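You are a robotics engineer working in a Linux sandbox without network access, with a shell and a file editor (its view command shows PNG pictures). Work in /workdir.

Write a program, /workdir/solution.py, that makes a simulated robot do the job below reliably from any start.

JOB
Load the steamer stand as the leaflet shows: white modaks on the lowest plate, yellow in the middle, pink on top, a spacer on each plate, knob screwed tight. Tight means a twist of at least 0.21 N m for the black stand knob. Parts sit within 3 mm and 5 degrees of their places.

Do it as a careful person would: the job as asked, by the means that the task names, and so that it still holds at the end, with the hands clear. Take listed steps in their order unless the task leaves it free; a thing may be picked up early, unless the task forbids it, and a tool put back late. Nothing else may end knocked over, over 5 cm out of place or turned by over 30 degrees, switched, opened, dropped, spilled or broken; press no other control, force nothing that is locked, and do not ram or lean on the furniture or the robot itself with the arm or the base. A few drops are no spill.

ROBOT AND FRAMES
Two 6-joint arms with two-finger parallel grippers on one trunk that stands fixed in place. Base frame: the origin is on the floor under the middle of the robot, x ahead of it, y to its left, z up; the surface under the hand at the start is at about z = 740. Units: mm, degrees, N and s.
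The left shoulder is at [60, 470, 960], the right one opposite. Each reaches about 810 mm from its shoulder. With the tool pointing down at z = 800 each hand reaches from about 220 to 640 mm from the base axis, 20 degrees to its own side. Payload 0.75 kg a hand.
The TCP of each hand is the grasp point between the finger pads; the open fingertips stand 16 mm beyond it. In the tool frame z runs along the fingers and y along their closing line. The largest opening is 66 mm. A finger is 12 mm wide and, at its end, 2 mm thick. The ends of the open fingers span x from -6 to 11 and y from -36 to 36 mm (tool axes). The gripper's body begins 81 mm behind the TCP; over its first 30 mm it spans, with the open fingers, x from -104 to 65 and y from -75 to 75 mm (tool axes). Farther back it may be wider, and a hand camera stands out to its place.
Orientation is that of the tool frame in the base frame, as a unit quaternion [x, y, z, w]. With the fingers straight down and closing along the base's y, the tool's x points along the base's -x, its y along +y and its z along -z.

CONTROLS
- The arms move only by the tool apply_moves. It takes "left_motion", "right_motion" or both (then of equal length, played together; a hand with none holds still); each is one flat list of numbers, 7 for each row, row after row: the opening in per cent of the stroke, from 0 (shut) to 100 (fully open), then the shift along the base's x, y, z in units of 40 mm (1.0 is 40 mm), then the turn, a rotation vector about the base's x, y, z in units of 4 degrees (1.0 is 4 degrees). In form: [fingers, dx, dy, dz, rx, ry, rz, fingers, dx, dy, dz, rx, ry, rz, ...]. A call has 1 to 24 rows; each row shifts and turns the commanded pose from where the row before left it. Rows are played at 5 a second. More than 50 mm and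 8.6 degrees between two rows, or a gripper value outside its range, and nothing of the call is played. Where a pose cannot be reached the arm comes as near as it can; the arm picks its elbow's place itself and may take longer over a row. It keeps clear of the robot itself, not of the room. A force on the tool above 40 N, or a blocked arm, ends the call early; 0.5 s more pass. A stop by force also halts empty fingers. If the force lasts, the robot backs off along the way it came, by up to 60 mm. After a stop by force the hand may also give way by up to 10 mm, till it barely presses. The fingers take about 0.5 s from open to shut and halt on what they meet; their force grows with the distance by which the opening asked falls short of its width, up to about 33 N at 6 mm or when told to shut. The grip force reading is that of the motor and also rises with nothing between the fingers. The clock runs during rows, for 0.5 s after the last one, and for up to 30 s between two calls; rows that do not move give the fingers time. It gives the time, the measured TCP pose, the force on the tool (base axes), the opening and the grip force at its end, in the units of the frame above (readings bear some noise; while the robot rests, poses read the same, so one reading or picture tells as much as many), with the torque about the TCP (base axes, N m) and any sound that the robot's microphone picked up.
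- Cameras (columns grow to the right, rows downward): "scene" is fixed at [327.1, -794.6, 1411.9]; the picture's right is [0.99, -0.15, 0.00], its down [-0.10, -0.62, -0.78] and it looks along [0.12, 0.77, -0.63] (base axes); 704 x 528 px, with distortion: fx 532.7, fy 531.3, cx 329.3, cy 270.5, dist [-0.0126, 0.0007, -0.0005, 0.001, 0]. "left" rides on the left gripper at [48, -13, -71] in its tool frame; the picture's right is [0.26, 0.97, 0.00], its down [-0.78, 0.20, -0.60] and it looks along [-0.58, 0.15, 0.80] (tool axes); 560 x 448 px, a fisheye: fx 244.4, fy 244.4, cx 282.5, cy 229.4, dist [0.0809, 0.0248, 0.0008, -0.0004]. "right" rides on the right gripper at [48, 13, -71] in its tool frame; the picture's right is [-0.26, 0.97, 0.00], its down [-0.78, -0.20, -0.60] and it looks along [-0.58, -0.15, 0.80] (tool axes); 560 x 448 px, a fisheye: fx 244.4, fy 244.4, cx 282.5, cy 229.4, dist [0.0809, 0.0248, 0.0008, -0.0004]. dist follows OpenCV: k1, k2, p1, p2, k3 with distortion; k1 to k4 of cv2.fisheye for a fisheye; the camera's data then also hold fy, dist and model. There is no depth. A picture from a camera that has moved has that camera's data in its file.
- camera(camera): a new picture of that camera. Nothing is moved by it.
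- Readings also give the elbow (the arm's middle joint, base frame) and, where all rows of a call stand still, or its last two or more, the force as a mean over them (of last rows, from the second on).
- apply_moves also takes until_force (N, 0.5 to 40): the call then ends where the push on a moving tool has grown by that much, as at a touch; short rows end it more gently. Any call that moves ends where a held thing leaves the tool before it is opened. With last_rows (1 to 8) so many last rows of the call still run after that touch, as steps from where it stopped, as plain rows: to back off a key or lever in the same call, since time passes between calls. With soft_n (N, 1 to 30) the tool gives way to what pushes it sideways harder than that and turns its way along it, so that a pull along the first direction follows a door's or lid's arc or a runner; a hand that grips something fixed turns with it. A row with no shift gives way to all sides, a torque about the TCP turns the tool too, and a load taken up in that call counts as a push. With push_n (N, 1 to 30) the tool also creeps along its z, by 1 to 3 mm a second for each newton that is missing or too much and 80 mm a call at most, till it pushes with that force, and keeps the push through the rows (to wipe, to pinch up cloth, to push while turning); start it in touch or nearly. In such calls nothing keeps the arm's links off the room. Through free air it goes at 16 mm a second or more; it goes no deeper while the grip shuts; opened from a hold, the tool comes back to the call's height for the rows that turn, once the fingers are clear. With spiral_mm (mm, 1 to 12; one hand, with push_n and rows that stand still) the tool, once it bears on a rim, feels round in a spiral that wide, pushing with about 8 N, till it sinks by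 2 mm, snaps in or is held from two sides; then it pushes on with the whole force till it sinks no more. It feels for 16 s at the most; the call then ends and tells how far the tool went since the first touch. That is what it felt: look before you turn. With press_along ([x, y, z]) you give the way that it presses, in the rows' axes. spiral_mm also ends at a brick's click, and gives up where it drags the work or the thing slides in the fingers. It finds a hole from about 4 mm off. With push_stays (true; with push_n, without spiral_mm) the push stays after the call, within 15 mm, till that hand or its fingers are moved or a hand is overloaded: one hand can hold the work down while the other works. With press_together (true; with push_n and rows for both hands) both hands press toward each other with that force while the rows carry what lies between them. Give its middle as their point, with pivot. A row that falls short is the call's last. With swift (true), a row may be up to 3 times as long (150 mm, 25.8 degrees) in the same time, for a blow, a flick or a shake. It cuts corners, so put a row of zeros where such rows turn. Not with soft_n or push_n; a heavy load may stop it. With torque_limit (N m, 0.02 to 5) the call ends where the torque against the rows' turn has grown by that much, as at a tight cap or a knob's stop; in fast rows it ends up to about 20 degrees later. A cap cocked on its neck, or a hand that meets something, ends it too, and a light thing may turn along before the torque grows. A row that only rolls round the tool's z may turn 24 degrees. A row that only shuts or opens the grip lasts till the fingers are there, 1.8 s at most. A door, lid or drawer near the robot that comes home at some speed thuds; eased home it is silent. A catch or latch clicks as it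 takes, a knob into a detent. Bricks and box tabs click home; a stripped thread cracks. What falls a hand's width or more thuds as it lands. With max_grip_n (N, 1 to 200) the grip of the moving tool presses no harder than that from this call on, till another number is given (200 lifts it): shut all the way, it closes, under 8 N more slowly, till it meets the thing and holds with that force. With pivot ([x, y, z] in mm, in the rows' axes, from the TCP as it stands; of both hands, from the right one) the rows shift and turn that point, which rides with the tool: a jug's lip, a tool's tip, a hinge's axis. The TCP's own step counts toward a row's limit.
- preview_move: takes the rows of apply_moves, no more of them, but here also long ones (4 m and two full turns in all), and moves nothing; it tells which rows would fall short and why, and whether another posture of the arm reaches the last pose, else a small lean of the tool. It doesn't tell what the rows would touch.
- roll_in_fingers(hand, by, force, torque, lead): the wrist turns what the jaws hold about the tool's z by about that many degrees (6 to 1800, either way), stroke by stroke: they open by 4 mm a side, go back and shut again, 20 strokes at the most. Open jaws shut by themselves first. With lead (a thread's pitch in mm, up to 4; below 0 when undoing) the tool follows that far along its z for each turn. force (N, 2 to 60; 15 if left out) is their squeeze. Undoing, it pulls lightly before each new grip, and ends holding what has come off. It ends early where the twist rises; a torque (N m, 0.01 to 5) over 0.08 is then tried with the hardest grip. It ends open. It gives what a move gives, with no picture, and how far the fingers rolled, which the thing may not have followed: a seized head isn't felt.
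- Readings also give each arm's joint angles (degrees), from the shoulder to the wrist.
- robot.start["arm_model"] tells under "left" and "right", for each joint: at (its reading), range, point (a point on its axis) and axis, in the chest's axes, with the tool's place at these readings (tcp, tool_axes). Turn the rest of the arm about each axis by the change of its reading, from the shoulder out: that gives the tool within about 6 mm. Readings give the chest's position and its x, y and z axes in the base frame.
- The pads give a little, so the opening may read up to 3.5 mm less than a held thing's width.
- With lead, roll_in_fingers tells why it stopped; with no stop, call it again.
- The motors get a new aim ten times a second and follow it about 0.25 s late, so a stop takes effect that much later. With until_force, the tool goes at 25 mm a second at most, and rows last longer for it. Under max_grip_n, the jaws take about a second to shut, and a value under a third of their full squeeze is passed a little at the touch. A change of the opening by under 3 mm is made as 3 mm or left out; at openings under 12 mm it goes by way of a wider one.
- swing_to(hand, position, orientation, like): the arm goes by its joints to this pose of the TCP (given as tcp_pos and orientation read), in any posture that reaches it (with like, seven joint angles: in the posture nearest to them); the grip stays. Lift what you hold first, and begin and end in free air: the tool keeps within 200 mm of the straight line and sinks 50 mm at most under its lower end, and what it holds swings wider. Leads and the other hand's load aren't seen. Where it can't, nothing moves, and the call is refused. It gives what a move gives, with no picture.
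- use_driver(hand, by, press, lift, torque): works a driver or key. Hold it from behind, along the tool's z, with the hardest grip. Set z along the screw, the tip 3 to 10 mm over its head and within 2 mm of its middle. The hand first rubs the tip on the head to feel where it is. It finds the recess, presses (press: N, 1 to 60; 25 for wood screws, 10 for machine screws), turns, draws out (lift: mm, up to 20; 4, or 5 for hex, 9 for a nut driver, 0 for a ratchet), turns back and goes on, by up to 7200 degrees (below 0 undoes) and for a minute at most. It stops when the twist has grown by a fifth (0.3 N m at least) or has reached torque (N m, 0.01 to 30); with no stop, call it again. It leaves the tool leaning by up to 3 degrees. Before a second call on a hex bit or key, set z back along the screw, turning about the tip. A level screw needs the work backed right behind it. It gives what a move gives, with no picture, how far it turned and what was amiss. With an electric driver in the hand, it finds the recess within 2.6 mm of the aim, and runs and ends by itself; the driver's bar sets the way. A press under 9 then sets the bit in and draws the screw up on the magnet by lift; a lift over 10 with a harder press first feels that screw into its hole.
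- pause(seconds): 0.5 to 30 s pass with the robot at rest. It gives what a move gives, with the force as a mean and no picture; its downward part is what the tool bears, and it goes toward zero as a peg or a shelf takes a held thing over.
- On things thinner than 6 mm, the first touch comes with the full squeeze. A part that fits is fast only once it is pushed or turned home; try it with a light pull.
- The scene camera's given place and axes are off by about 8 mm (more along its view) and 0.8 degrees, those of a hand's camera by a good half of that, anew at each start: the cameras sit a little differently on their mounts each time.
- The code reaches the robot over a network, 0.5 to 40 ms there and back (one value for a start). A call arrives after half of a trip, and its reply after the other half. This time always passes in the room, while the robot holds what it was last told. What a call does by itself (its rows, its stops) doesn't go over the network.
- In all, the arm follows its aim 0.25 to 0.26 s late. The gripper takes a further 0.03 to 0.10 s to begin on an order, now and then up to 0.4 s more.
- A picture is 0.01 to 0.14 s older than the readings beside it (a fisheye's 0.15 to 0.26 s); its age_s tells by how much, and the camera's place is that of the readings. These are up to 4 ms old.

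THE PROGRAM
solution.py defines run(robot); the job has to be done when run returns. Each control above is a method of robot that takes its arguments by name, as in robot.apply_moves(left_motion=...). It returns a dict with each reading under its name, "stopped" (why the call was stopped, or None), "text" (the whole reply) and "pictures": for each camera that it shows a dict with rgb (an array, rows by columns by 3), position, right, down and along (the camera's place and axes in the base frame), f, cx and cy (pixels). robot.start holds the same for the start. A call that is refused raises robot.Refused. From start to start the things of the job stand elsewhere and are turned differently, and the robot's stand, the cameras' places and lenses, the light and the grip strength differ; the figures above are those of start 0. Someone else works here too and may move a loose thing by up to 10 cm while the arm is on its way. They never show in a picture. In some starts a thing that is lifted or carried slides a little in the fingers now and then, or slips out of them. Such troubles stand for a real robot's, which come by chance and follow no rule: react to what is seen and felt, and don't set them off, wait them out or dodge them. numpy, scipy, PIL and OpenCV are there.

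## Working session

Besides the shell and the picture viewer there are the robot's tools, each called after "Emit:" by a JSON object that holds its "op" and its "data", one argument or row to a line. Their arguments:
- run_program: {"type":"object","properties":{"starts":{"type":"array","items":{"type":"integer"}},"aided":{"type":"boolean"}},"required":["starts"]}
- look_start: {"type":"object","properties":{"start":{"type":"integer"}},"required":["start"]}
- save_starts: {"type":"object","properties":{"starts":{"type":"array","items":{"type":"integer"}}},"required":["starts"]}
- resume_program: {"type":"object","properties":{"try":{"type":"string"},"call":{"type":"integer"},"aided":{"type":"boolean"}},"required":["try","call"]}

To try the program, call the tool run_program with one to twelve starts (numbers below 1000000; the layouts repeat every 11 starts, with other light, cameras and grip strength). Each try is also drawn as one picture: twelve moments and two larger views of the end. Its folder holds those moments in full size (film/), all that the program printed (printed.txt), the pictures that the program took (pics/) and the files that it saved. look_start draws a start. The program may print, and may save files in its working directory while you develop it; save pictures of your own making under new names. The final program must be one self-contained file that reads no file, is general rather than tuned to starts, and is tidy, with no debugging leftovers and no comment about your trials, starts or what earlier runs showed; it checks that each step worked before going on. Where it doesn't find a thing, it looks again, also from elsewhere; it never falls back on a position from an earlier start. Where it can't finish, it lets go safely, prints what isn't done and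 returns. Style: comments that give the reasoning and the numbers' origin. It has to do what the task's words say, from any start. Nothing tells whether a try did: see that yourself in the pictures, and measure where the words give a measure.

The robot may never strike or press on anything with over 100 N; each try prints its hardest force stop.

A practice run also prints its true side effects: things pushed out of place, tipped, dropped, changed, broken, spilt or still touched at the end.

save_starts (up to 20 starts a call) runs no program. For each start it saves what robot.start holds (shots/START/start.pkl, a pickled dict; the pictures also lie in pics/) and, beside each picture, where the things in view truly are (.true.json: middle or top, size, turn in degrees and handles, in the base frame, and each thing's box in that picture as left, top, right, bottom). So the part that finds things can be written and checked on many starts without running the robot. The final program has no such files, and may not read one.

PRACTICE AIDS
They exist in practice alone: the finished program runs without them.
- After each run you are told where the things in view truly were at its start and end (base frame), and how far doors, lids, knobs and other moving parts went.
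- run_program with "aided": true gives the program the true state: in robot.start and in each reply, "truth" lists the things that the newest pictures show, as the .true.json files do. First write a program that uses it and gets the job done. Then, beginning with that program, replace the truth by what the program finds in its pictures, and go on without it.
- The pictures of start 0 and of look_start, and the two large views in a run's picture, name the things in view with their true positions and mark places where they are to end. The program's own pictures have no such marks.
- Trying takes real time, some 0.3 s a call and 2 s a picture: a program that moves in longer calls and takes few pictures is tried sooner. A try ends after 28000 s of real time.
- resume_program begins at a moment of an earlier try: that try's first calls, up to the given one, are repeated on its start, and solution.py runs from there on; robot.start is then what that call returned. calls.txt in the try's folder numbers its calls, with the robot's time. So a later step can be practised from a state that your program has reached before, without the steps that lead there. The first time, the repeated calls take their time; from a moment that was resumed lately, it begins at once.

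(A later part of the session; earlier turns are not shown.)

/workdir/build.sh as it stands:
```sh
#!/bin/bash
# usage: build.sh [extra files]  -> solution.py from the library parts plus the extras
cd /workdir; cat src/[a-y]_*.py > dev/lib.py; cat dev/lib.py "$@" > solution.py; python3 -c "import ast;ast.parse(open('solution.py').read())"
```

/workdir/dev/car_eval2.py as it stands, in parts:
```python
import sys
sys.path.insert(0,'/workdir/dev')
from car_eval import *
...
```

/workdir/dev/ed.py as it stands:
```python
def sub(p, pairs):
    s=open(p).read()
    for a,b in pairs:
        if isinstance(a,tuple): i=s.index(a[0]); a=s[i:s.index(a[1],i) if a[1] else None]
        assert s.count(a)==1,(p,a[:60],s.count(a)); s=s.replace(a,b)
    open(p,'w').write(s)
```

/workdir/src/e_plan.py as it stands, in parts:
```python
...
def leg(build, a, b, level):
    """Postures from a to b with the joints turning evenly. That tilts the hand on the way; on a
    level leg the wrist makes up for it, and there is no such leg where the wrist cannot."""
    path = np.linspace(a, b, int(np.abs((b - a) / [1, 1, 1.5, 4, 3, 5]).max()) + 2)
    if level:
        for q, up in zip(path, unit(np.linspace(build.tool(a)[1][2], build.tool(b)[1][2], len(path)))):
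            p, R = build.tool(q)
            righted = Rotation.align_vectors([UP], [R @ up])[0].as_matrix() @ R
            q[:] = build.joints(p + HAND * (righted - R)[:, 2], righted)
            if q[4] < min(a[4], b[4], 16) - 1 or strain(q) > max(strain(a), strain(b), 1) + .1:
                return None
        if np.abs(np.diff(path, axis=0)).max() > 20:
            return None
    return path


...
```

```bash
cd /workdir && cat > /tmp/ed3.py <<'EOF'
import sys; sys.path.insert(0,'/workdir/dev')
from ed import sub
sub('/workdir/src/e_plan.py',[('''    level leg the wrist makes up for it, and there is no such leg where the wrist cannot."""
''','''    level leg the wrist makes up for it. There is no such leg where the wrist would come within
    15 degrees of straight, strain more than at the ends, or have to flip round."""
''')])
EOF
python3 /tmp/ed3.py && ./build.sh && sed -n 1,400p src/c_view.py
```

```text
# ------------------------------------------------------------------ pictures

def blur(image, sigma):
    return cv2.GaussianBlur(image, (0, 0), sigma)


def ramp(x, nought, one):
    return np.clip((x - nought) / (one - nought), 0, 1)


def tints(rgb):
    """log(R/G) and log(B/G), which light and shade leave alone."""
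    return (np.log((rgb[..., k] + 4) / (rgb[..., 1] + 4)) for k in (0, 2))


def sample(image, uv):
    return map_coordinates(image, [uv[..., 1], uv[..., 0]], order=1, mode='nearest')


def pixels(image, uv):
    """Like sample, for a grid of places and any number of channels."""
    return cv2.remap(image, uv.astype(np.float32), None, cv2.INTER_LINEAR, borderMode=cv2.BORDER_REPLICATE)


def white_balance(view):
    """The gains that rid a camera of its colour cast and of being dim or bright. The bluest part of
    the table ahead of it is bare, and is given the colour that it has for an average camera."""
    places = np.array([[x, view.p[1] + y, TABLE] for x in range(280, 680, 8) for y in range(-240, 240, 8)])
    rgb = pixels(blur(view.rgb, 1.5), view.project(places[view.shows(places)])[None])[0]
    red, blue = tints(rgb)
    return np.array([111., 134., 151.]) / np.median(rgb[blue - red > np.percentile(blue - red, 80) - .08], 0)


def peak_offset(before, peak, after):
    """Where between three samples the parabola through them has its top."""
    return np.clip(.5 * (before - after) / np.minimum(before - 2 * peak + after, -1e-9), -.5, .5)


class View:
    """A fisheye picture of a hand camera, with the joint readings at which it was taken."""

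    def __init__(self, picture, build, q, opening):
        self.build, self.q, self.opening = build, q, opening
        self.rgb = (picture['rgb'] * build.balance).astype(np.float32)
        self.gray = self.rgb.mean(2)
        self.focal = np.array([picture['f'], picture['fy']])
        self.centre = np.array([picture['cx'], picture['cy']])
        self.dist = np.array(picture['dist'])
        self.place()

    def place(self):
        self.p, self.R = self.build.camera(self.q)[:2]

    def colours(self):
        """For each colour a map from 0 to 1. They go by the tints, which are for the table -.17 and
        .11, leaf -.4 and -1, white and steel 0 and -.12, yellow .25 and -1.4, pink .65 and .2, brass
        .15 and -.8. Where the red is burnt out, there is more of it than the picture shows."""
        rgb = blur(self.rgb, .7)
        red, blue = tints(rgb)
        red += ramp(rgb[..., 0] / self.build.balance[0], 235, 250) * np.maximum(.2 - red, 0)
        table = ramp(blue - red, 0, .2) * ramp(rgb[..., 2], 30, 50)
        light = rgb.max(2) / float(np.median(np.r_[rgb[..., 2][table > .9], np.full(3000, 140)]))
        brass = ramp(red, -.2, .03) * ramp(blue, -.2, -.55)
        return {'table': table,
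                'leaf': ramp(red, -.1, -.3) * ramp(blue, -.25, -.7),
                'white': (ramp(red, -.3, -.06) * ramp(red, .45, .2) * ramp(red - blue, -.15, .08)
                          * ramp(blue, -.85, -.5) * ramp(light, .4, .6)),
                'yellow': ramp(red, -.2, .05) * ramp(blue, -.4, -1),
                'pink': ramp(red, .15, .38) * ramp(blue, -.7, -.3),
                'brass': brass,
                'black': ramp(light, .85, .5) * ramp(blue, -.55, -.25) * (1 - table * ramp(light, .3, .55))}

    def ground(self, kind):
        """What a loose part stands on: the table, or for a modak the tray's leaf as well."""
        return self.colours['table'] + (kind in MODAKS) * self.colours['leaf']

    def project(self, X):
        X = (X - self.p) @ self.R
        r = np.hypot(X[..., 0], X[..., 1]) + 1e-9
        angle = np.arctan2(r, X[..., 2])
        radius = angle * np.polyval([*self.dist[::-1], 1], np.minimum(angle, 1.6) ** 2)
        return X[..., :2] * (radius / r)[..., None] * self.focal + self.centre

    def edge(self, points, along, out):
        """Pixels of points on an edge, and the edge's normals in the picture on the side of out."""
        uv = self.project(points)
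        normal = unit((self.project(points + .1 * along) - uv)[:, ::-1] * [1, -1])
        return uv, normal * np.sign(((self.project(points + .1 * out) - uv) * normal).sum(1))[:, None]

    def shows(self, points):
        """Whether points lie in the lens's circle and are not behind a finger."""
        uv, (p, R), eye = self.project(points), self.build.tool(self.q), self.build.lens()[0]
        rays = (points - p) @ R - eye
        steps = np.minimum(np.arange(16, 125, 2.), norm(rays)[..., None] - 2)
        x, y, z = np.moveaxis(eye + unit(rays)[..., None, :] * steps[..., None], -1, 0)
        y, back = np.abs(y) - self.opening / 2, 16 - z
        wedge = (back > -1) & (y < 4 + .42 * back) & (x > -3.5 - .35 * back) & (x < 10 + .17 * back)
        knuckle = (y < 28) & (np.hypot(x - 11.5, back - 70) < 17.5)
        hidden = ((wedge | knuckle) & (y > .1 * back - .7) | (back > 95) & (x < 22)).any(-1)
        return (~hidden & np.all((uv > 4) & (uv < np.array(self.gray.shape[::-1]) - 5), -1)
                & (norm((uv - self.centre) / self.focal) < 1.12))

    def warp(self, image, points):
        return cv2.remap(image, self.project(points).astype(np.float32), None, cv2.INTER_LINEAR)

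    def plan(self, image, xs, ys, z):
        """The image as seen from straight above, if all in it lay at height z."""
        return self.warp(image, np.stack([*np.meshgrid(xs, ys), np.full((len(ys), len(xs)), z)], -1))


def find_edges(cue, uv, outward, reach):
    """Looks along each normal for the steepest fall of the cue, or in a colour picture for the
    steepest change; gives the places and the falls."""
    s = np.arange(-reach - 1.5, reach + 1.6, .5)
    profile = pixels(cue, uv[:, None] + outward[:, None] * s[:, None])
    fall = profile[:, :-4] - profile[:, 4:]
    fall = norm(fall) if fall.ndim == 3 else fall
    i, k = np.arange(len(uv)), 1 + (fall[:, 1:-1] * (1 - .3 * (s[3:-3] / reach) ** 2)).argmax(1)
    offset = s[k + 2] + .5 * peak_offset(fall[i, k - 1], fall[i, k], fall[i, k + 1])
    is_peak = (fall[i, k] >= fall[i, k - 1]) & (fall[i, k] >= fall[i, k + 1])
    return uv + outward * offset[:, None], fall[i, k] * is_peak


def peaks(score, least, width):
    """Row and column of each local top of a map, the highest first."""
    found = np.argwhere((score > least) & (score == cv2.dilate(score, np.ones((width, width)))))
    return found[np.argsort(-score[tuple(found.T)])]


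class Fit:
    """A thing's pose as one view shows it, kept in the camera's frame. good tells which of the
    matches agree with it."""

    def __init__(self, view, p, R, covariance, good):
        self.view, self.good, self.doubt = view, good, 1.
        self.local_p, self.local_R = (p - view.p) @ view.R, view.R.T @ R
        axes = np.kron(np.eye(2), view.R)
        self.covariance = axes.T @ covariance @ axes

    def pose(self):
        self.view.place()
        return self.view.p + self.view.R @ self.local_p, self.view.R @ self.local_R

    def in_tool(self):
        lens_p, lens_R = self.view.build.lens()
        return lens_p + lens_R @ self.local_p, lens_R @ self.local_R

    def scatter(self):
        """The pose's covariance in the room's axes."""
        axes = np.kron(np.eye(2), self.view.R)
        return axes @ self.covariance @ axes.T


def spread(*deviations, axes=np.eye(3)):
    """The covariance of a pose: mm along and degrees about the given axes."""
    axes = np.kron(np.eye(2), axes)
    return axes @ np.diag(np.square(deviations, dtype=float)) @ axes.T


def align(view, p, R, prior, match, reaches, swell=1e-3, shift=0.):
    """Shifts and turns a model till it lies on the picture.

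    match(p, R, reach) gives model points, for each a direction in the picture, the pixel where
    it was found and that pixel's uncertainty. prior is the covariance of the given pose. Blur
    may swell or shrink a whole outline by about swell pixels; that is fitted too, lest it pass
    for a change of distance. The search begins at the given pose plus shift.
    """
    p0, R0, prior, grown = p, R, np.linalg.inv(block_diag(prior, swell ** 2)), 0.
    p = p + shift
    for reach in reaches:
        points, direction, found, sigma = match(p, R, reach)
        if len(points) < 8:
            return None
        for _ in range(3):
            arms = points @ R.T
            uv = view.project(p + arms)
            slope = np.column_stack([((view.project(p + arms + .01 * e) - uv) * direction).sum(1) / .01
                                     for e in np.eye(3)])
            J = np.column_stack([slope, np.cross(arms, slope) * DEG, np.ones(len(uv))]) / sigma[:, None]
            gap = ((found - uv) * direction).sum(1) - grown
            weight = 1 / (1 + (gap / np.maximum(1.5 * sigma, reach / 3)) ** 2)
            information = J.T @ (J * weight[:, None]) + prior
            step = np.linalg.solve(information, J.T @ (weight * gap / sigma)
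                                   + prior @ np.r_[p0 - p, rotvec(R0 @ R.T), -grown])
            p, R, grown = p + step[:3], turn(step[3:6]) @ R, grown + step[6]
    return Fit(view, p, R, np.linalg.inv(information)[:6, :6], np.abs(gap) < 2 * sigma)


# ------------------------------------------------------------------- fingers
# Three edges of the finger on the +y side, with the jaws shut, as triangulated from pictures at
# several openings: first point, last point and a direction that leads into the finger.

FINGER_EDGES = np.array([[[8.6, 3.9, 13], [13.5, 13.6, -10], [-1, 0, 0]],
                         [[-2.9, .7, 13], [-11, 3, -10], [.3, 1, 0]],
                         [[0, .45, 16], [6, .45, 16], [0, 1, -.5]]])


def fit_fingers(views):
    """The tool's pose in its own camera. In the mean of several pictures the dark fingers stand
    out against a room that averages to grey."""
    view, gray = views[-1], blur(np.mean([view.gray for view in views], 0), .5)
    share = np.linspace(0, 1, 14)[:, None, None]
    first, last, inward = FINGER_EDGES.transpose(1, 0, 2)
    points, along, inward = (np.vstack([part, part * [1, -1, 1]]) for part in (
        (first + share * (last - first) + [0, view.opening / 2, 0]).reshape(-1, 3),
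        np.tile(unit(last - first), (len(share), 1)), np.tile(inward, (len(share), 1))))

    def match(p, R, reach):
        uv, outward = view.edge(points @ R.T + p, along @ R.T, -inward @ R.T)
        found, fall = find_edges(-gray, uv, outward, reach)
        ok = fall > 12
        return points[ok], outward[ok], found[ok], np.full(ok.sum(), .4)

    view.place()
    p, R = view.build.tool(view.q)
    outward = view.edge(points @ R.T + p, along @ R.T, -inward @ R.T)[1]
    shifts = np.array(list(itertools.product(np.arange(-14, 14.1, 1.75), repeat=3)))
    uv = view.project(points @ R.T + p + shifts[:, None])
    contrast = np.minimum(sample(gray, uv + 3 * outward) - sample(gray, uv - 3 * outward), 50).mean(1)
    fit = align(view, p + shifts[contrast.argmax()], R, spread(8, 8, 8, .5, .5, .5), match, (5, 3, 2, 1.5))
    return fit if fit and fit.good.sum() > .6 * len(points) else None


# --------------------------------------------------------------------- parts
# Every part is round about its own z, with its origin in the middle of its underside. Outlines
# are (radius, height) pairs, measured in close pictures; steps are the columns that cover it.

class Kind:
    def __init__(self, name, colour, outline, steps, floor=TABLE, rough=.15):
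        self.name, self.colour, self.steps, self.floor, self.rough = name, colour, steps, floor, rough
        self.radius, self.height = np.max(outline, 0)
        self.middle = UP * self.height / 2
        self.cloud = np.vstack([ring(r, z, 48) for r, z in outline])
        self.underside = np.vstack([ring(r, 0, int(r / 2) + 1) for r in np.arange(self.radius, 0, -12)])


ROD_RADIUS, ROD_TOP, BOSS_TOP, TRAY_FLOOR = 4., TABLE + 200, TABLE + 30, TABLE + 5
MODAK_OUTLINE = [(12.5, 0), (15, 2), (17, 5), (18.4, 9), (18.8, 14), (18.2, 19), (16.5, 23.5), (1.2, 40)]
MODAKS = [Kind(colour + ' modak', colour, MODAK_OUTLINE, [(20, 23), (13, 32), (6, 40)], TRAY_FLOOR, .4)
          for colour in ('white', 'yellow', 'pink')]
PLATE = Kind('plate', 'leaf', [(81, 0), (81, 7), (10.5, 20)], [(81, 8), (11, 20)])
SPACER = Kind('spacer', 'brass', [(11, 0), (11, 32)], [(11, 32)])
KNOB = Kind('knob', 'black', [(16, 0), (16.4, 2), (16.4, 21), (16, 23.9), (14, 26)], [(17, 26)])
STAND = Kind('stand', 'white', [(69.5, 7.5)], [(70, 15), (18, 30), (ROD_RADIUS, 200)])
FALLEN = Kind('fallen spacer', 'brass', [(16, 0), (16, 22)], [(20, 22)])   # on its side, along its own x
FALLEN.cloud = (SPACER.cloud - SPACER.middle) @ ry(90) + FALLEN.middle
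KINDS = [PLATE, STAND, SPACER, KNOB, *MODAKS, FALLEN]

# That outline is a modak's mean one. Eleven ridges stand out of it, here at every 2 mm of height.
RIDGE_HEIGHTS = np.arange(3, 39, 2.)
RIDGE_RADII = np.array([18.2, 19.4, 19.9, 20.1, 20.2, 20.2, 20.1, 19.8, 19.2, 18.3, 17.1, 15.5, 13.6, 11.3, 8.9,
                        6.6, 4.9, 3.4])
RIDGES = np.array([ring(r, z, 11) for r, z in zip(RIDGE_RADII, RIDGE_HEIGHTS)])

# A plate's x runs through one of its four leaf-lined cups; between them lie rows of steam holes.
PLATE_FACE, CUP_RADIUS, CUP_RIM = 4., 21.9, 3.2
CUPS = ring(50., PLATE_FACE, 4)
HOLES = np.array([r * toward(45 + 90 * k + side) + PLATE_FACE * UP for k in range(4)
                  for r, side in ((28, 0), (40, 0), (52, 0), (72, 0), (64, 6.875), (64, -6.875))])


def silhouette(view, kind, p, R, n=64):
    """Points round a part's outline (its own frame), their pixels and outward normals. In a flat
    view the top of a spacer or knob is a glaring sliver; the near rim of its side then shows best."""
    cloud, eye = kind.cloud, (view.p - p) @ R
    near_rim = kind in (SPACER, KNOB) and eye[2] - kind.height < .25 * norm(eye[:2])
    if near_rim:
        cloud = cloud[norm(cloud[:, :2]) > kind.radius - 1]
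    rays = cloud - eye
    ahead = unit(rays.mean(0))
    flat = rays @ np.linalg.svd(ahead[None])[2][1:].T / (rays @ ahead)[:, None]
    loop = cv2.convexHull(flat.astype(np.float32), returnPoints=False)[:, 0]
    loop = np.r_[loop, loop[0]]
    length = np.r_[0, np.cumsum(norm(np.diff(flat[loop], axis=0)))]
    if near_rim:
        back = unit(at_height(eye, 0))
        cloud = cloud - 2 * np.outer(np.minimum(cloud @ back, 0) * (cloud[:, 2] > kind.middle[2]), back)
    points, onward = (np.column_stack([np.interp((np.arange(n) + shift) / n * length[-1], length, c)
                                       for c in cloud[loop].T]) for shift in (.5, .7))
    return points, *view.edge(points @ R.T + p, (onward - points) @ R.T, (points - kind.middle) @ R.T)


def trial_shifts(prior, reach, pitch):
    """A grid in the plane in which a thing's place is least known."""
    t = np.linspace(-reach, reach, 2 * int(reach / pitch) + 1)
    return np.array(list(itertools.product(t, t))) @ np.linalg.eigh(prior[:3, :3])[1][:, 1:].T


def rate(fit, kind):
    """Notes on a fit: seen, how much of the outline is in view; free, how much of that has bare
    ground outside; fill, how much inside has the right colour. The shade under the robot's base
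    leaves no colours to judge by."""
    view, (p, R) = fit.view, fit.pose()
    points, uv, outward = silhouette(view, kind, p, R)
    outer = points @ R.T + p
    inner = np.vstack([kind.middle + (points - kind.middle) * k for k in (.4, .8)]) @ R.T + p
    step = 2.5 + 2 * view.focal[0] / norm(p - view.p)

    def mean(image, uv, points):
        return np.average(sample(image, uv), weights=view.shows(points) * (points[:, 0] > TRUNK_FRONT) + 1e-6)

    fit.seen = view.shows(outer).mean()
    fit.free = mean(view.ground(kind), uv + outward * step, outer)
    fit.fill = mean(view.colours[kind.colour], view.project(inner), inner)


def fit_solid(view, kind, p, R, prior, reach):
    """Fits a part's outline, which may be reach mm off. It is first tried as a whole all round,
    so that no stray edge catches it. share is how much of it fits."""
    cue, scale = view.colours[kind.colour], view.focal[0] / norm(p + R @ kind.middle - view.p)
    sigma = .45 + kind.rough * scale
    points, _, outward = silhouette(view, kind, p, R)
    shown = view.shows(points @ R.T + p)
    if shown.sum() < 8:
        return None
    shifts = trial_shifts(prior, reach, 1.2 / max(scale, 1))
    uv, step = view.project(points[shown] @ R.T + p + shifts[:, None]), outward[shown] * (1 + sigma)
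    inside, outside = (pixels(view.rgb, uv + way * step) for way in (-1, 1))
    own, beyond = (pixels(cue, uv + 1.5 * way * step) for way in (-1, 1))
    contrast = np.minimum(norm(np.log((inside + 10) / (outside + 10))) / .5, 1)
    score = (own * contrast + (own - beyond) / 2).mean(1) - .05 * (norm(shifts) / reach) ** 2

    def match(p, R, reach):
        points, uv, outward = silhouette(view, kind, p, R)
        found, fall = find_edges(view.rgb, uv, outward, reach)
        ok = view.shows(points @ R.T + p) & (fall > 12) & (sample(cue, found - (2.5 + scale) * outward) > .4)
        return points[ok], outward[ok], found[ok], np.full(ok.sum(), sigma)

    fit = align(view, p, R, prior, match, np.array([2.5, 2, 1.5, 1]) + sigma, .3 + sigma / 2, shifts[score.argmax()])
    if fit:
        rate(fit, kind)
        fit.share = fit.good.sum() / max(fit.seen * len(points), 1)
    return fit


def fit_modak(view, kind, p, R, prior, reach, squeeze):
    """Fits a modak's ridges in a close view, to about 0.2 mm. They are first tried at all turns
    and places within reach mm. squeeze is the matrix by which the fingers deform it."""
    scale, shade = view.focal[0] / norm(p + kind.middle - view.p), np.log(blur(view.rgb, .6) + 10)
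    points, along = RIDGES.reshape(-1, 3), unit(np.gradient(RIDGES, axis=0)).reshape(-1, 3)

    def ridges(p, R):
        # A ridge shows where the ray to the camera misses the body, whose pleats are a fifth deep.
        A = squeeze @ R
        rays = unit(np.linalg.solve(A, view.p - p) - points)[:, None] * np.arange(1.5, 36, 1.5)[:, None]
        x, y, z = np.moveaxis(points[:, None] + rays, -1, 0)
        body = np.interp(z, RIDGE_HEIGHTS, RIDGE_RADII, 0, 0) * (1 - .2 * np.abs(np.sin(5.5 * np.arctan2(y, x))))
        ok = (np.hypot(x, y) > body).all(1) & view.shows(points @ A.T + p)
        return points[ok] @ A.T @ R, *view.edge(points[ok] @ A.T + p, along[ok] @ A.T, UP + np.cross(UP, points[ok]))

    shifts, trials = trial_shifts(prior, reach, .6), []
    for turned in (R @ rz(360 / 11 * k / 12) for k in range(12)):
        shown, _, normal = ridges(p, turned)
        if len(shown) < 25:
            return None
        uv, step = view.project(shown @ turned.T + p + shifts[:, None]), normal * max(1, scale / 2)
        contrast = np.sqrt(np.minimum(norm(pixels(shade, uv + step) - pixels(shade, uv - step)), .5))
        own = np.maximum(*(pixels(view.colours[kind.colour], uv + 1.5 * way * step) for way in (-1, 1)))
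        score = (contrast * (.5 + own / 2)).mean(1)
        trials.append((score.max(), turned, shifts[score.argmax()]))
    _, turned, shift = max(trials, key=lambda trial: trial[0])

    def match(p, R, reach):
        shown, uv, normal = ridges(p, R)
        found, fall = find_edges(shade, uv, normal, reach)
        ok = fall > .04
        return shown[ok], normal[ok], found[ok], np.hypot(.25 + .08 * scale, .04 / fall[ok])

    fit = align(view, p, turned, prior, match, (2.5, 2, 1.5, 1.5), shift=shift)
    if fit:
        rate(fit, kind)
        fit.share = fit.good.sum() / max(len(ridges(*fit.pose())[0]), 1)
    return fit


def spots(view, kind, around, radius, pitch=2.5):
    """Places where a patch of the part's colour and size stands free."""
    size, z = kind.radius + kind.height / 5, kind.floor + kind.height / 2
    t = np.arange(-int(size / pitch) - 5, int(size / pitch) + 6) * pitch
    r = np.hypot(t, t[:, None])
    disc, rim = r < .9 * kind.radius, (r > size + 2) & (r < size + 12)
    xs, ys = (np.arange(c - radius - t[-1], c + radius + t[-1], pitch) for c in around[:2])
    score = cv2.filter2D(view.plan(view.colours[kind.colour], xs, ys, z), -1,
                         (disc / disc.sum() - rim / rim.sum()).astype(np.float32))
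    places = [np.array([xs[i], ys[j], kind.floor]) for j, i in peaks(score, .4, len(t) // 2)]
    return [p for p in places if norm(p[:2] - around[:2]) < radius and view.shows(p + kind.middle)]


def plate_candidates(view, around, radius, heights, pitch=4.):
    """Places where four green spots stand round a bare middle: the fourth harmonic of the green
    on a ring finds them at any turn, and its phase is that turn."""
    X, Y = np.meshgrid(*[np.arange(-92, 93, pitch)] * 2)
    r, a = np.hypot(X, Y), np.arctan2(Y, X)
    cups = norm(np.stack([X, Y], -1)[:, :, None] - CUPS[:, :2]).min(-1) < CUP_RADIUS
    band, bare = (r > 30) & (r < 70), (r < 24) | (r > 78) & (r < 92)
    wave = band * np.exp(4j * a) / np.sum(cups * band * np.cos(4 * a))
    xs, ys = (np.arange(c - radius - 92, c + radius + 93, pitch) for c in around[:2])
```

```bash
cd /workdir && sed -n 400,530p src/c_view.py; cat src/d_survey.py
```

```text
    xs, ys = (np.arange(c - radius - 92, c + radius + 93, pitch) for c in around[:2])
    found, best = [], []
    for z in heights:
        plan = view.plan(view.colours['leaf'], xs, ys, z + PLATE_FACE + CUP_RIM)
        real, imaginary, stray = (cv2.filter2D(plan, -1, kernel.astype(np.float32))
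                                  for kernel in (wave.real, wave.imag, bare / bare.sum()))
        score = np.hypot(real, imaginary) - 2 * stray
        found += [(score[j, i], np.array([xs[i], ys[j], z]), rz(bearing([real[j, i], imaginary[j, i]]) / 4))
                  for j, i in peaks(score, .4, 21)]
    for _, p, R in sorted(found, key=lambda item: -item[0]):
        if norm(p[:2] - around[:2]) < radius and all(
                norm(unit(p - view.p) - unit(other - view.p)) * norm(p - view.p) > 40 for other, _ in best):
            best.append((p, R))
    return best


def open_holes(view, p, R):
    """The holes that a view can show: not too flat, and not behind the hub or a cup's ring."""
    rays = unit((view.p - p) @ R - HOLES)
    way = HOLES + rays / np.maximum(rays[:, 2:], .01) * np.arange(1., 17)[:, None, None]
    ring_gap, hub_gap = norm(way[:3, :, None, :2] - CUPS[:, :2]).min((0, 2)), norm(way[..., :2]).min(0)
    return HOLES[(rays[:, 2] > .15) & (ring_gap > CUP_RADIUS + 2) & (hub_gap > 11) & view.shows(HOLES @ R.T + p)]


def find_holes(view, p, R, reach):
    """Each hole is sought in a patch of the plate's own plane, where it is a dark 3 mm spot from
    any side, up to reach pixels or half as many mm off. Gives the holes found, their pixels and
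    the uncertainty of these."""
    t = np.arange(-7, 7.1, .5)
    patch = np.stack([*np.meshgrid(t, t), np.zeros((len(t), len(t)))], -1)
    holes = open_holes(view, p, R)
    if not len(holes):
        return []
    uv = view.project((holes[:, None, None] + patch) @ R.T + p)
    gray = cv2.remap(view.gray, uv.reshape(-1, len(t), 2).astype(np.float32), None,
                     cv2.INTER_CUBIC).reshape(uv.shape[:3])
    fine, wide = (np.exp(-.5 * ((t[:, None] - t) / sigma) ** 2) for sigma in (1., 2.2))
    fine, wide = (G @ gray @ G.T / np.outer(G.sum(1), G.sum(1)) for G in (fine, wide))
    darks, mid, found = (wide - fine) / (wide + 10), len(t) // 2, []
    for hole, dark, shade, at in zip(holes, darks, gray, uv):
        near = (norm(at - at[mid, mid]) < reach + .5) & (norm(patch) < 4) | (norm(patch) < reach / 2)
        j, i = np.unravel_index(np.where(near, dark, -1).argmax(), dark.shape)
        around = shade[np.abs(norm(patch - patch[j, i]) - 3.2) < .3]
        if (dark[j, i] >= max(.012, dark[j - 1:j + 2, i - 1:i + 2].max())
                and around.min() > max(min(.6 * around.max(), 1.25 * shade[j, i]), 20)):
            shift = .5 * np.array([peak_offset(*dark[j, i - 1:i + 2]), peak_offset(*dark[j - 1:j + 2, i]), 0])
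            size = norm(at[mid, mid + 1] - at[mid, mid]) + norm(at[mid + 1, mid] - at[mid, mid])
            found.append((hole, view.project(R @ (hole + patch[j, i] + shift) + p),
                          np.hypot(.12 + .004 / dark[j, i], .1 * size)))
    return found


def fit_plate(view, p, R, prior, reach=10., by_cups=True):
    """The cups' outlines, which may be reach pixels off, bring the model close; the holes, found
    to 0.2 px, make it exact. holes counts those that fit. In a flat view the steel rings mirror
    the leaves and mislead; from a good guess the holes alone then do better."""
    green, radial = view.colours['leaf'], np.tile(ring(1, 0, 36), (4, 1))
    rims, holes = np.repeat(CUPS, 36, 0) + CUP_RIM * UP + CUP_RADIUS * radial, []

    def match(p, R, reach):
        uv, outward = view.edge(rims @ R.T + p, np.cross(UP, radial) @ R.T, radial @ R.T)
        found, fall = find_edges(green, uv, outward, reach)
        ok = (view.shows(rims @ R.T + p) & (fall > .15) & (sample(green, found - 2 * outward) > .5)
              & (sample(view.gray, found + 2.5 * outward) > 40) & (by_cups or reach < 4))
        holes[:] = find_holes(view, p, R, reach) if reach < 4 or not by_cups else []
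        blurred = .4 + .4 * view.focal[0] / norm(rims[ok] @ R.T + p - view.p)
        points = [rims[ok]] + [[hole, hole] for hole, _, _ in holes]
        direction = [outward[ok]] + [np.eye(2)] * len(holes)
        found = [found[ok]] + [[spot, spot] for _, spot, _ in holes]
        sigma = [blurred * (1 if by_cups and len(holes) < 5 else 5)] + [[s, s] for _, _, s in holes]
        return np.vstack(points), np.vstack(direction), np.vstack(found), np.concatenate(sigma)

    fit = align(view, p, R, prior, match, (reach, max(reach * .6, 4), max(reach * .3, 4), 3.5, 2.5, 2, 1.5))
    if fit:
        fit.holes = fit.good[len(fit.good) - 2 * len(holes):].reshape(-1, 2).all(1).sum()
    return fit


def seek_plate(view, p, R, reach=30):
    """The pose within reach mm and degrees at which a plate's holes lie on the darkest spots.
    This finds a plate again whose cups are covered."""
    t = np.arange(-reach - 75, reach + 75.1, .5)
    gray = view.plan(view.gray, p[0] + t, p[1] + t, p[2] + PLATE_FACE)
    fine, wide = blur(gray, 2), blur(gray, 4.4)
    dark, n, trials = np.clip((wide - fine) / (wide + 10), 0, .03), 4 * reach + 1, []
    for swing in range(-reach, reach + 1):
        score = sum(dark[j:j + n, i:i + n] for i, j in np.rint(2 * (HOLES @ R.T @ rz(-swing) + 75)[:, :2]).astype(int))
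        trials.append((score.max(), swing, *np.unravel_index(score.argmax(), score.shape)))
    _, swing, j, i = max(trials)
    return p + [i / 2 - reach, j / 2 - reach, 0], rz(swing) @ R


def fit_resting(view, kind, p):
    """The best fit of a part that rests near p, or None. A fallen spacer may point any way."""
    headings, play = (range(0, 180, 20), 15) if kind is FALLEN else ([0], .1)
    fits = [fit_solid(view, kind, p, rz(heading), spread(10, 10, 1, .1, .1, play), 14) for heading in headings]
    return max(filter(None, fits), key=lambda fit: fit.share, default=None)


def detect(view, kind, radius=400.):
    """Fits of all parts of a kind that stand free within radius of the place under the camera."""
    if kind is PLATE:
        fits = [fit_plate(view, p, R, spread(20, 20, 2, 1, 1, 10))
                for p, R in plate_candidates(view, view.p, radius, [TABLE])]
        return [fit for fit in fits if fit and fit.holes >= 8]
    fits = [fit_resting(view, kind, p) for p in spots(view, kind, view.p, radius)]
    # The least seen, share, free and fill. The tray's rim may border on half of a modak.
    least = (.7, .5, .55, .75) if kind in MODAKS else (.6, .27, .7, .9 if kind is STAND else .65)
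    return [fit for fit in fits if fit and np.all(np.array([fit.seen, fit.share, fit.free, fit.fill]) > least)]


def sight_post(view, p, radius, low, high, reach, pitch=.2):
    """Shifts p sideways, by up to reach mm, to where the axis of an upright cylinder shows; or
    None. The rod's chrome takes any colour, so it is told by two long edges its width apart."""
    across = np.cross(UP, unit(at_height(p - view.p, 0)))
    s, width = np.arange(-reach - radius, reach + radius, pitch), round(2 * radius / pitch)
    axis = at_height(p, 0) + np.arange(low, high, .7)[:, None] * UP
    rows = axis[view.shows(axis + (radius + 2) * across) & view.shows(axis - (radius + 2) * across)]
    if len(rows) < 8:
        return None
    strip = cv2.GaussianBlur(view.warp(view.rgb, rows[:, None] + s[:, None] * across), (0, 0), 1.2, sigmaY=3)
    edges = np.sqrt(norm(np.gradient(strip, axis=1))).mean(0) ** 2
    score = np.sqrt(edges[:-width] * edges[width:])
    k = 1 + score[1:-1].argmax()
    if score[k] < 1.3 * score[np.abs(np.arange(len(score)) - k) > 1.5 / pitch].max(initial=0):
        return None
    return p + across * (s[k] + radius + pitch * peak_offset(*score[k - 1:k + 2]))


# --------------------------------------------------------------- calibration

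class Mark:
    """A plate at rest on the table: x, y, z and its turn about the vertical."""

    def __init__(self, fit):
        p, R = fit.pose()
        self.x = np.array([p[0], p[1], TABLE, bearing(R[:, 0])])
        self.guess = self.x.copy()


class Survey:
    """Finds both arms' errors and the places of the plates together, by least squares over all
    sightings so far: a plate at rest has to come out at one place from every view."""

    VIEW_SCATTER = np.diag([.3, .3, .3, .08, .08, .08]) ** 2   # play that no reading shows

    def __init__(self, builds):
        self.builds, self.views, self.marks = builds, {}, []
        self.fingers = {}

    def add(self, fit, within=80.):
        p = fit.pose()[0]
        mark = min(self.marks, key=lambda mark: norm(mark.x[:2] - p[:2]), default=None)
        if mark is None or norm(mark.x[:2] - p[:2]) >= within:
            mark = Mark(fit)
            self.marks.append(mark)
        self.views.setdefault(fit.view, []).append((mark, fit))

    def split_moved(self, view):
        """A plate that does not fit its mark at all has been moved, and gets a new one."""
        for mark, fit in [sighting for sighting in self.views[view] if sighting[1].chi > 40]:
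            self.views[view].remove((mark, fit))
            fit.doubt = 1.
            self.add(fit, 0)
            self.solve(3)

    def equations(self, view, sightings, slot, size):
        """The gaps between sightings and marks, their slopes and covariance, for one view."""
        eye, axes, slope = view.build.camera(view.q)
        both, gaps, J, G, blocks = np.kron(np.eye(2), axes), [], [], [], []
        for mark, fit in sightings:
            arm, seen_R = axes @ fit.local_p, axes @ fit.local_R
            yaw = mark.x[3] + 90 * np.round((bearing(seen_R[:, 0]) - mark.x[3]) / 90)
            carry = np.block([[np.eye(3), -skew(arm) * DEG], [np.zeros((3, 3)), np.eye(3)]])
            row = np.zeros((6, size))
            row[:, slot[view.build]] = carry @ slope
            row[:, slot[mark]] = -np.eye(6)[:, [0, 1, 2, 5]]
            gaps.append(np.r_[eye + arm - mark.x[:3], rotvec(seen_R @ rz(-yaw))])
            blocks.append(both @ fit.covariance @ both.T)
            J.append(row)
            G.append(carry)
        return gaps, J, G, blocks

    def solve(self, rounds=2):
        owners, slot, size = self.builds + self.marks, {}, 0
        for owner in owners:
            slot[owner] = slice(size, size + len(owner.x))
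            size += len(owner.x)
        mean, weight = np.zeros(size), np.zeros(size)
        for build in self.builds:
            weight[slot[build]] = build.SPREAD ** -2.
        for mark in self.marks:
            mean[slot[mark]], weight[slot[mark]] = mark.guess, np.array([1e3, 1e3, .3, 1e3]) ** -2
        for _ in range(rounds):
            x = np.concatenate([owner.x for owner in owners])
            H, g = np.diag(weight), weight * (mean - x)
            for build, fit in self.fingers.items():
                p, R = fit.in_tool()
                J = np.zeros((6, size))
                J[:, slot[build]][:, 11:17] = np.block([[np.eye(3), -skew(p - build.lens()[0]) * DEG],
                                                        [np.zeros((3, 3)), np.eye(3)]])
                WJ = J / np.array([[.3], [.3], [.4], [.5], [.5], [.25]]) ** 2
                H += J.T @ WJ
                g -= WJ.T @ np.r_[p, rotvec(R)]
            for view, sightings in self.views.items():
                gaps, J, G, blocks = self.equations(view, sightings, slot, size)
                C = block_diag(*[block * fit.doubt for block, (_, fit) in zip(blocks, sightings)])
                C += np.vstack(G) @ self.VIEW_SCATTER @ np.vstack(G).T
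                WJ = np.linalg.solve(C, np.vstack(J))
                H += np.vstack(J).T @ WJ
                g -= WJ.T @ np.concatenate(gaps)
                view.equations = gaps, J, G, blocks
            step = np.linalg.solve(H, g)
            for owner in owners:
                owner.x += step[slot[owner]]
            # A sighting that stays far off its mark counts for less in the next round.
            for view, sightings in self.views.items():
                for (_, fit), gap, row, carry, block in zip(sightings, *view.equations):
                    left = gap + row @ step
                    fit.chi = left @ np.linalg.solve(block + carry @ self.VIEW_SCATTER @ carry.T, left) / len(left)
                    fit.doubt = max(1., fit.chi / 3) ** 2
```

```bash
cd /workdir && ./build.sh && cp solution.py dev/final_f.py && python3 -c "import ast;ast.parse(open('solution.py').read())" && md5sum solution.py
```

```text
9cba70a4bd0ad630c6cafda016f5ea1e  solution.py
```

Emit:
{"op": "run_program", "data": {
  "starts": [411,412,413,414,415,416]
}}

```text
start 411: the program ran to its end; ended at 1690 s after 820 calls; force stops 0; side effects: none; picture: runs/056_start411/film.png
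truly, at the start (base frame, mm): steamer stand foot middle [529.0, -82.0, 840.0], turned 57.0 degrees; steamer plate middle [410.0, 126.0, 750.0], turned -90.0 degrees; brass spacer middle [479.0, 320.0, 756.0], turned 104.0 degrees; white modak middle [484.0, -390.0, 764.0], turned -16.0 degrees; white modak middle [483.0, -246.0, 764.0], turned -90.0 degrees; white modak middle [699.0, -245.0, 764.0], turned -117.0 degrees; white modak middle [699.0, -317.0, 764.0], turned -80.0 degrees; steamer plate middle [616.0, 159.0, 750.0], turned -78.0 degrees; brass spacer middle [427.0, 244.0, 756.0], turned -132.0 degrees; yellow modak middle [700.0, -389.0, 764.0], turned -43.0 degrees; yellow modak middle [627.0, -317.0, 764.0], turned 169.0 degrees; yellow modak middle [556.0, -389.0, 764.0], turned 95.0 degrees; yellow modak middle [627.0, -245.0, 764.0], turned 132.0 degrees; steamer plate middle [754.0, 402.0, 750.0], turned -121.0 degrees; brass spacer middle [592.0, 347.0, 756.0], turned 82.0 degrees; pink modak middle [555.0, -245.0, 764.0], turned 21.0 degrees
truly, at the end (base frame, mm): steamer stand foot middle [314.0, -19.0, 840.0], turned 77.0 degrees; steamer plate middle [314.0, -19.0, 780.0], turned 151.0 degrees; white modak middle [266.0, -34.0, 794.0], turned 152.0 degrees; white modak middle [327.0, -68.0, 794.0], turned -10.0 degrees; steamer plate middle [314.0, -19.0, 832.0], turned 150.0 degrees; yellow modak middle [326.0, -68.0, 846.0], turned -113.0 degrees; yellow modak middle [265.0, -33.0, 846.0], turned -73.0 degrees; steamer plate middle [314.0, -19.0, 884.0], turned -121.0 degrees; brass spacer middle [314.0, -19.0, 910.0], turned -21.0 degrees; pink modak middle [363.0, -6.0, 897.0], turned -92.0 degrees; pink modak middle [265.0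, -31.0, 897.0], turned 64.0 degrees; pink modak middle [325.0, -68.0, 897.0], turned -179.0 degrees; pink modak middle [301.0, 29.0, 897.0], turned -149.0 degrees; black stand knob middle [314.0, -19.0, 939.0], turned -70.0 degrees; steel tray with a banana leaf middle [591.0, -317.0, 744.0], turned -90.0 degrees
The stand is loaded and its knob is tight.

start 412: the program ran to its end; ended at 1756 s after 862 calls; force stops 0; side effects: none; picture: runs/056_start412/film.png
truly, at the start (base frame, mm): steamer stand foot middle [453.0, 35.0, 840.0], turned -114.0 degrees; steamer plate middle [513.0, 245.0, 750.0], turned -105.0 degrees; brass spacer middle [528.0, 527.0, 756.0], turned -122.0 degrees; white modak middle [474.0, -321.0, 764.0], turned -23.0 degrees; white modak middle [492.0, -178.0, 764.0], turned -97.0 degrees; white modak middle [706.0, -205.0, 764.0], turned -124.0 degrees; white modak middle [697.0, -277.0, 764.0], turned -87.0 degrees; steamer plate middle [737.0, 227.0, 750.0], turned -72.0 degrees; brass spacer middle [535.0, 377.0, 756.0], turned -67.0 degrees; yellow modak middle [688.0, -348.0, 764.0], turned -50.0 degrees; yellow modak middle [626.0, -268.0, 764.0], turned 162.0 degrees; yellow modak middle [546.0, -330.0, 764.0], turned 88.0 degrees; yellow modak middle [635.0, -196.0, 764.0], turned 125.0 degrees; steamer plate middle [772.0, 467.0, 750.0], turned -36.0 degrees; brass spacer middle [374.0, 381.0, 756.0], turned 3.0 degrees; pink modak middle [564.0, -187.0, 764.0], turned 14.0 degrees
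truly, at the end (base frame, mm): steamer stand foot middle [316.0, -23.0, 840.0], turned -134.0 degrees; steamer plate middle [316.0, -23.0, 780.0], turned -125.0 degrees; brass spacer middle [316.0, -23.0, 910.0], turned -111.0 degrees; white modak middle [325.0, -73.0, 794.0], turned -52.0 degrees; white modak middle [267.0, -32.0, 794.0], turned -73.0 degrees; steamer plate middle [316.0, -24.0, 884.0], turned -125.0 degrees; yellow modak middle [324.0, -72.0, 846.0], turned -132.0 degrees; yellow modak middle [266.0, -32.0, 846.0], turned -148.0 degrees; yellow modak middle [365.0, -15.0, 846.0], turned -85.0 degrees; steamer plate middle [316.0, -23.0, 832.0], turned -125.0 degrees; pink modak middle [307.0, 26.0, 897.0], turned 68.0 degrees; pink modak middle [365.0, -16.0, 897.0], turned -64.0 degrees; pink modak middle [266.0, -32.0, 897.0], turned 78.0 degrees; pink modak middle [324.0, -74.0, 897.0], turned 5.0 degrees; black stand knob middle [316.0, -23.0, 939.0], turned -120.0 degrees; steel tray with a banana leaf middle [590.0, -263.0, 744.0], turned -97.0 degrees
The stand is loaded and its knob is tight.

start 413: the program ran to its end; ended at 1584 s after 798 calls; force stops 0; side effects: none; picture: runs/056_start413/film.png
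truly, at the start (base frame, mm): steamer stand foot middle [646.0, -109.0, 840.0], turned 93.0 degrees; steamer plate middle [388.0, 36.0, 750.0], turned 47.0 degrees; brass spacer middle [370.0, 220.0, 756.0], turned -30.0 degrees; white modak middle [488.0, -421.0, 764.0], turned -12.0 degrees; white modak middle [478.0, -277.0, 764.0], turned -86.0 degrees; white modak middle [694.0, -263.0, 764.0], turned -113.0 degrees; white modak middle [698.0, -334.0, 764.0], turned -76.0 degrees; steamer plate middle [680.0, 85.0, 750.0], turned -70.0 degrees; brass spacer middle [417.0, 232.0, 756.0], turned -122.0 degrees; yellow modak middle [703.0, -406.0, 764.0], turned -39.0 degrees; yellow modak middle [627.0, -339.0, 764.0], turned 173.0 degrees; yellow modak middle [560.0, -416.0, 764.0], turned 99.0 degrees; yellow modak middle [622.0, -267.0, 764.0], turned 136.0 degrees; steamer plate middle [696.0, 284.0, 750.0], turned -54.0 degrees; brass spacer middle [486.0, 381.0, 756.0], turned -152.0 degrees; pink modak middle [550.0, -272.0, 764.0], turned 25.0 degrees
truly, at the end (base frame, mm): steamer stand foot middle [310.0, -13.0, 840.0], turned 123.0 degrees; steamer plate middle [310.0, -13.0, 780.0], turned -30.0 degrees; white modak middle [261.0, -27.0, 794.0], turned 34.0 degrees; white modak middle [323.0, -60.0, 794.0], turned -13.0 degrees; steamer plate middle [311.0, -13.0, 884.0], turned -123.0 degrees; yellow modak middle [319.0, -63.0, 846.0], turned -163.0 degrees; yellow modak middle [261.0, -24.0, 846.0], turned -69.0 degrees; yellow modak middle [359.0, -5.0, 846.0], turned -78.0 degrees; steamer plate middle [310.0, -13.0, 832.0], turned -124.0 degrees; brass spacer middle [310.0, -14.0, 910.0], turned 136.0 degrees; pink modak middle [262.0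, -24.0, 897.0], turned -23.0 degrees; pink modak middle [322.0, -62.0, 897.0], turned 151.0 degrees; pink modak middle [299.0, 35.0, 897.0], turned -73.0 degrees; pink modak middle [361.0, -3.0, 897.0], turned 136.0 degrees; black stand knob middle [310.0, -13.0, 939.0], turned 24.0 degrees; steel tray with a banana leaf middle [591.0, -342.0, 744.0], turned -86.0 degrees
The stand is loaded and its knob is tight.

start 414: the program ran to its end; ended at 1593 s after 793 calls; force stops 0; side effects: none; picture: runs/056_start414/film.png
truly, at the start (base frame, mm): steamer stand foot middle [530.0, 35.0, 840.0], turned -88.0 degrees; steamer plate middle [422.0, 212.0, 750.0], turned -93.0 degrees; brass spacer middle [340.0, 478.0, 756.0], turned 19.0 degrees; white modak middle [344.0, -287.0, 764.0], turned -23.0 degrees; white modak middle [362.0, -144.0, 764.0], turned -97.0 degrees; white modak middle [576.0, -171.0, 764.0], turned -124.0 degrees; white modak middle [567.0, -243.0, 764.0], turned -87.0 degrees; steamer plate middle [686.0, 221.0, 750.0], turned -87.0 degrees; brass spacer middle [606.0, 418.0, 756.0], turned -158.0 degrees; yellow modak middle [558.0, -314.0, 764.0], turned -50.0 degrees; yellow modak middle [496.0, -234.0, 764.0], turned 162.0 degrees; yellow modak middle [415.0, -296.0, 764.0], turned 88.0 degrees; yellow modak middle [505.0, -162.0, 764.0], turned 125.0 degrees; steamer plate middle [741.0, 466.0, 750.0], turned 13.0 degrees; brass spacer middle [486.0, 396.0, 756.0], turned -65.0 degrees; pink modak middle [434.0, -153.0, 764.0], turned 14.0 degrees
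truly, at the end (base frame, mm): steamer stand foot middle [306.0, -21.0, 840.0], turned -114.0 degrees; steamer plate middle [306.0, -20.0, 780.0], turned 153.0 degrees; brass spacer middle [306.0, -21.0, 910.0], turned -116.0 degrees; white modak middle [259.0, -35.0, 794.0], turned 130.0 degrees; white modak middle [322.0, -68.0, 794.0], turned 39.0 degrees; steamer plate middle [306.0, -21.0, 832.0], turned 150.0 degrees; yellow modak middle [257.0, -34.0, 846.0], turned -73.0 degrees; yellow modak middle [318.0, -70.0, 846.0], turned 160.0 degrees; steamer plate middle [306.0, -20.0, 884.0], turned -31.0 degrees; pink modak middle [257.0, -33.0, 897.0], turned -4.0 degrees; pink modak middle [294.0, 28.0, 897.0], turned -70.0 degrees; pink modak middle [318.0, -68.0, 897.0], turned -84.0 degrees; pink modak middle [355.0, -6.0, 897.0], turned 95.0 degrees; black stand knob middle [306.0, -21.0, 939.0], turned 29.0 degrees; steel tray with a banana leaf middle [460.0, -229.0, 744.0], turned -97.0 degrees
The stand is loaded and its knob is tight.

start 415: the program ran to its end; ended at 1701 s after 840 calls; force stops 0; side effects: none; picture: runs/056_start415/film.png
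truly, at the start (base frame, mm): steamer stand foot middle [621.0, -119.0, 840.0], turned 1.0 degrees; steamer plate middle [392.0, -23.0, 750.0], turned -89.0 degrees; brass spacer middle [447.0, 168.0, 756.0], turned 138.0 degrees; white modak middle [457.0, -507.0, 764.0], turned -4.0 degrees; white modak middle [426.0, -366.0, 764.0], turned -78.0 degrees; white modak middle [637.0, -320.0, 764.0], turned -105.0 degrees; white modak middle [652.0, -390.0, 764.0], turned -68.0 degrees; steamer plate middle [647.0, 86.0, 750.0], turned -58.0 degrees; brass spacer middle [519.0, 255.0, 756.0], turned 109.0 degrees; yellow modak middle [668.0, -461.0, 764.0], turned -31.0 degrees; yellow modak middle [582.0, -406.0, 764.0], turned -179.0 degrees; yellow modak middle [527.0, -492.0, 764.0], turned 107.0 degrees; yellow modak middle [566.0, -335.0, 764.0], turned 144.0 degrees; steamer plate middle [653.0, 331.0, 750.0], turned -93.0 degrees; brass spacer middle [370.0, 227.0, 756.0], turned -160.0 degrees; pink modak middle [496.0, -351.0, 764.0], turned 33.0 degrees
truly, at the end (base frame, mm): steamer stand foot middle [316.0, -14.0, 840.0], turned 26.0 degrees; steamer plate middle [316.0, -14.0, 832.0], turned -120.0 degrees; white modak middle [268.0, -27.0, 794.0], turned 51.0 degrees; white modak middle [331.0, -61.0, 794.0], turned -63.0 degrees; steamer plate middle [316.0, -13.0, 884.0], turned -123.0 degrees; brass spacer middle [316.0, -13.0, 910.0], turned 87.0 degrees; yellow modak middle [329.0, -63.0, 846.0], turned -113.0 degrees; yellow modak middle [365.0, 0.0, 846.0], turned -149.0 degrees; yellow modak middle [269.0, -26.0, 846.0], turned -87.0 degrees; steamer plate middle [316.0, -13.0, 780.0], turned 152.0 degrees; pink modak middle [267.0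, -23.0, 897.0], turned 42.0 degrees; pink modak middle [365.0, -4.0, 897.0], turned -104.0 degrees; pink modak middle [327.0, -61.0, 897.0], turned -99.0 degrees; pink modak middle [307.0, 37.0, 897.0], turned -130.0 degrees; black stand knob middle [316.0, -14.0, 939.0], turned -152.0 degrees; steel tray with a banana leaf middle [547.0, -413.0, 744.0], turned -78.0 degrees
The stand is loaded and its knob is tight.

start 416: the program ran to its end; ended at 1544 s after 767 calls; force stops 0; side effects: none; picture: runs/056_start416/film.png
truly, at the start (base frame, mm): steamer stand foot middle [620.0, -84.0, 840.0], turned -124.0 degrees; steamer plate middle [462.0, 125.0, 750.0], turned -81.0 degrees; brass spacer middle [448.0, 333.0, 756.0], turned 11.0 degrees; white modak middle [455.0, -406.0, 764.0], turned -12.0 degrees; white modak middle [446.0, -262.0, 764.0], turned -86.0 degrees; white modak middle [661.0, -248.0, 764.0], turned -113.0 degrees; white modak middle [666.0, -319.0, 764.0], turned -76.0 degrees; steamer plate middle [680.0, 135.0, 750.0], turned -70.0 degrees; brass spacer middle [497.0, 328.0, 756.0], turned -142.0 degrees; yellow modak middle [671.0, -391.0, 764.0], turned -39.0 degrees; yellow modak middle [594.0, -324.0, 764.0], turned 173.0 degrees; yellow modak middle [527.0, -401.0, 764.0], turned 99.0 degrees; yellow modak middle [590.0, -252.0, 764.0], turned 136.0 degrees; steamer plate middle [717.0, 355.0, 750.0], turned -49.0 degrees; brass spacer middle [390.0, 396.0, 756.0], turned -150.0 degrees; pink modak middle [518.0, -257.0, 764.0], turned 25.0 degrees
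truly, at the end (base frame, mm): steamer stand foot middle [312.0, -21.0, 840.0], turned -101.0 degrees; steamer plate middle [312.0, -21.0, 780.0], turned -120.0 degrees; white modak middle [300.0, 28.0, 794.0], turned 59.0 degrees; white modak middle [263.0, -35.0, 794.0], turned 42.0 degrees; white modak middle [324.0, -70.0, 794.0], turned -6.0 degrees; steamer plate middle [312.0, -21.0, 832.0], turned -123.0 degrees; brass spacer middle [313.0, -21.0, 910.0], turned -126.0 degrees; yellow modak middle [301.0, 28.0, 846.0], turned -52.0 degrees; yellow modak middle [359.0, -12.0, 846.0], turned 7.0 degrees; yellow modak middle [262.0, -31.0, 846.0], turned -94.0 degrees; yellow modak middle [322.0, -69.0, 846.0], turned 177.0 degrees; steamer plate middle [312.0, -21.0, 884.0], turned -124.0 degrees; pink modak middle [263.0, -31.0, 897.0], turned 18.0 degrees; pink modak middle [321.0, -70.0, 897.0], turned 145.0 degrees; pink modak middle [303.0, 28.0, 897.0], turned 54.0 degrees; pink modak middle [361.0, -12.0, 897.0], turned 121.0 degrees
The stand is loaded and its knob is tight.
```

```bash
cd /workdir && md5sum solution.py dev/final_f.py && head -5 runs/056_start416/calls.txt | cut -c1-200; for d in runs/056*; do echo "$(basename $d): $(wc -l < $d/calls.txt) calls; stops: $(grep -c -i 'stopped\|left the tool\|thud' $d/calls.txt)"; grep -i 'stopped\|left the tool\|thud' $d/calls.txt | cut -c1-220; done
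```

```text
9cba70a4bd0ad630c6cafda016f5ea1e  solution.py
9cba70a4bd0ad630c6cafda016f5ea1e  dev/final_f.py
1 0.7 s swing_to
2 4.9 s apply_moves
3 5.6 s swing_to
4 6.3 s swing_to
5 11.0 s apply_moves
056_start411: 820 calls; stops: 0
056_start412: 862 calls; stops: 0
056_start413: 798 calls; stops: 0
056_start414: 793 calls; stops: 0
056_start415: 840 calls; stops: 0
056_start416: 767 calls; stops: 0
```

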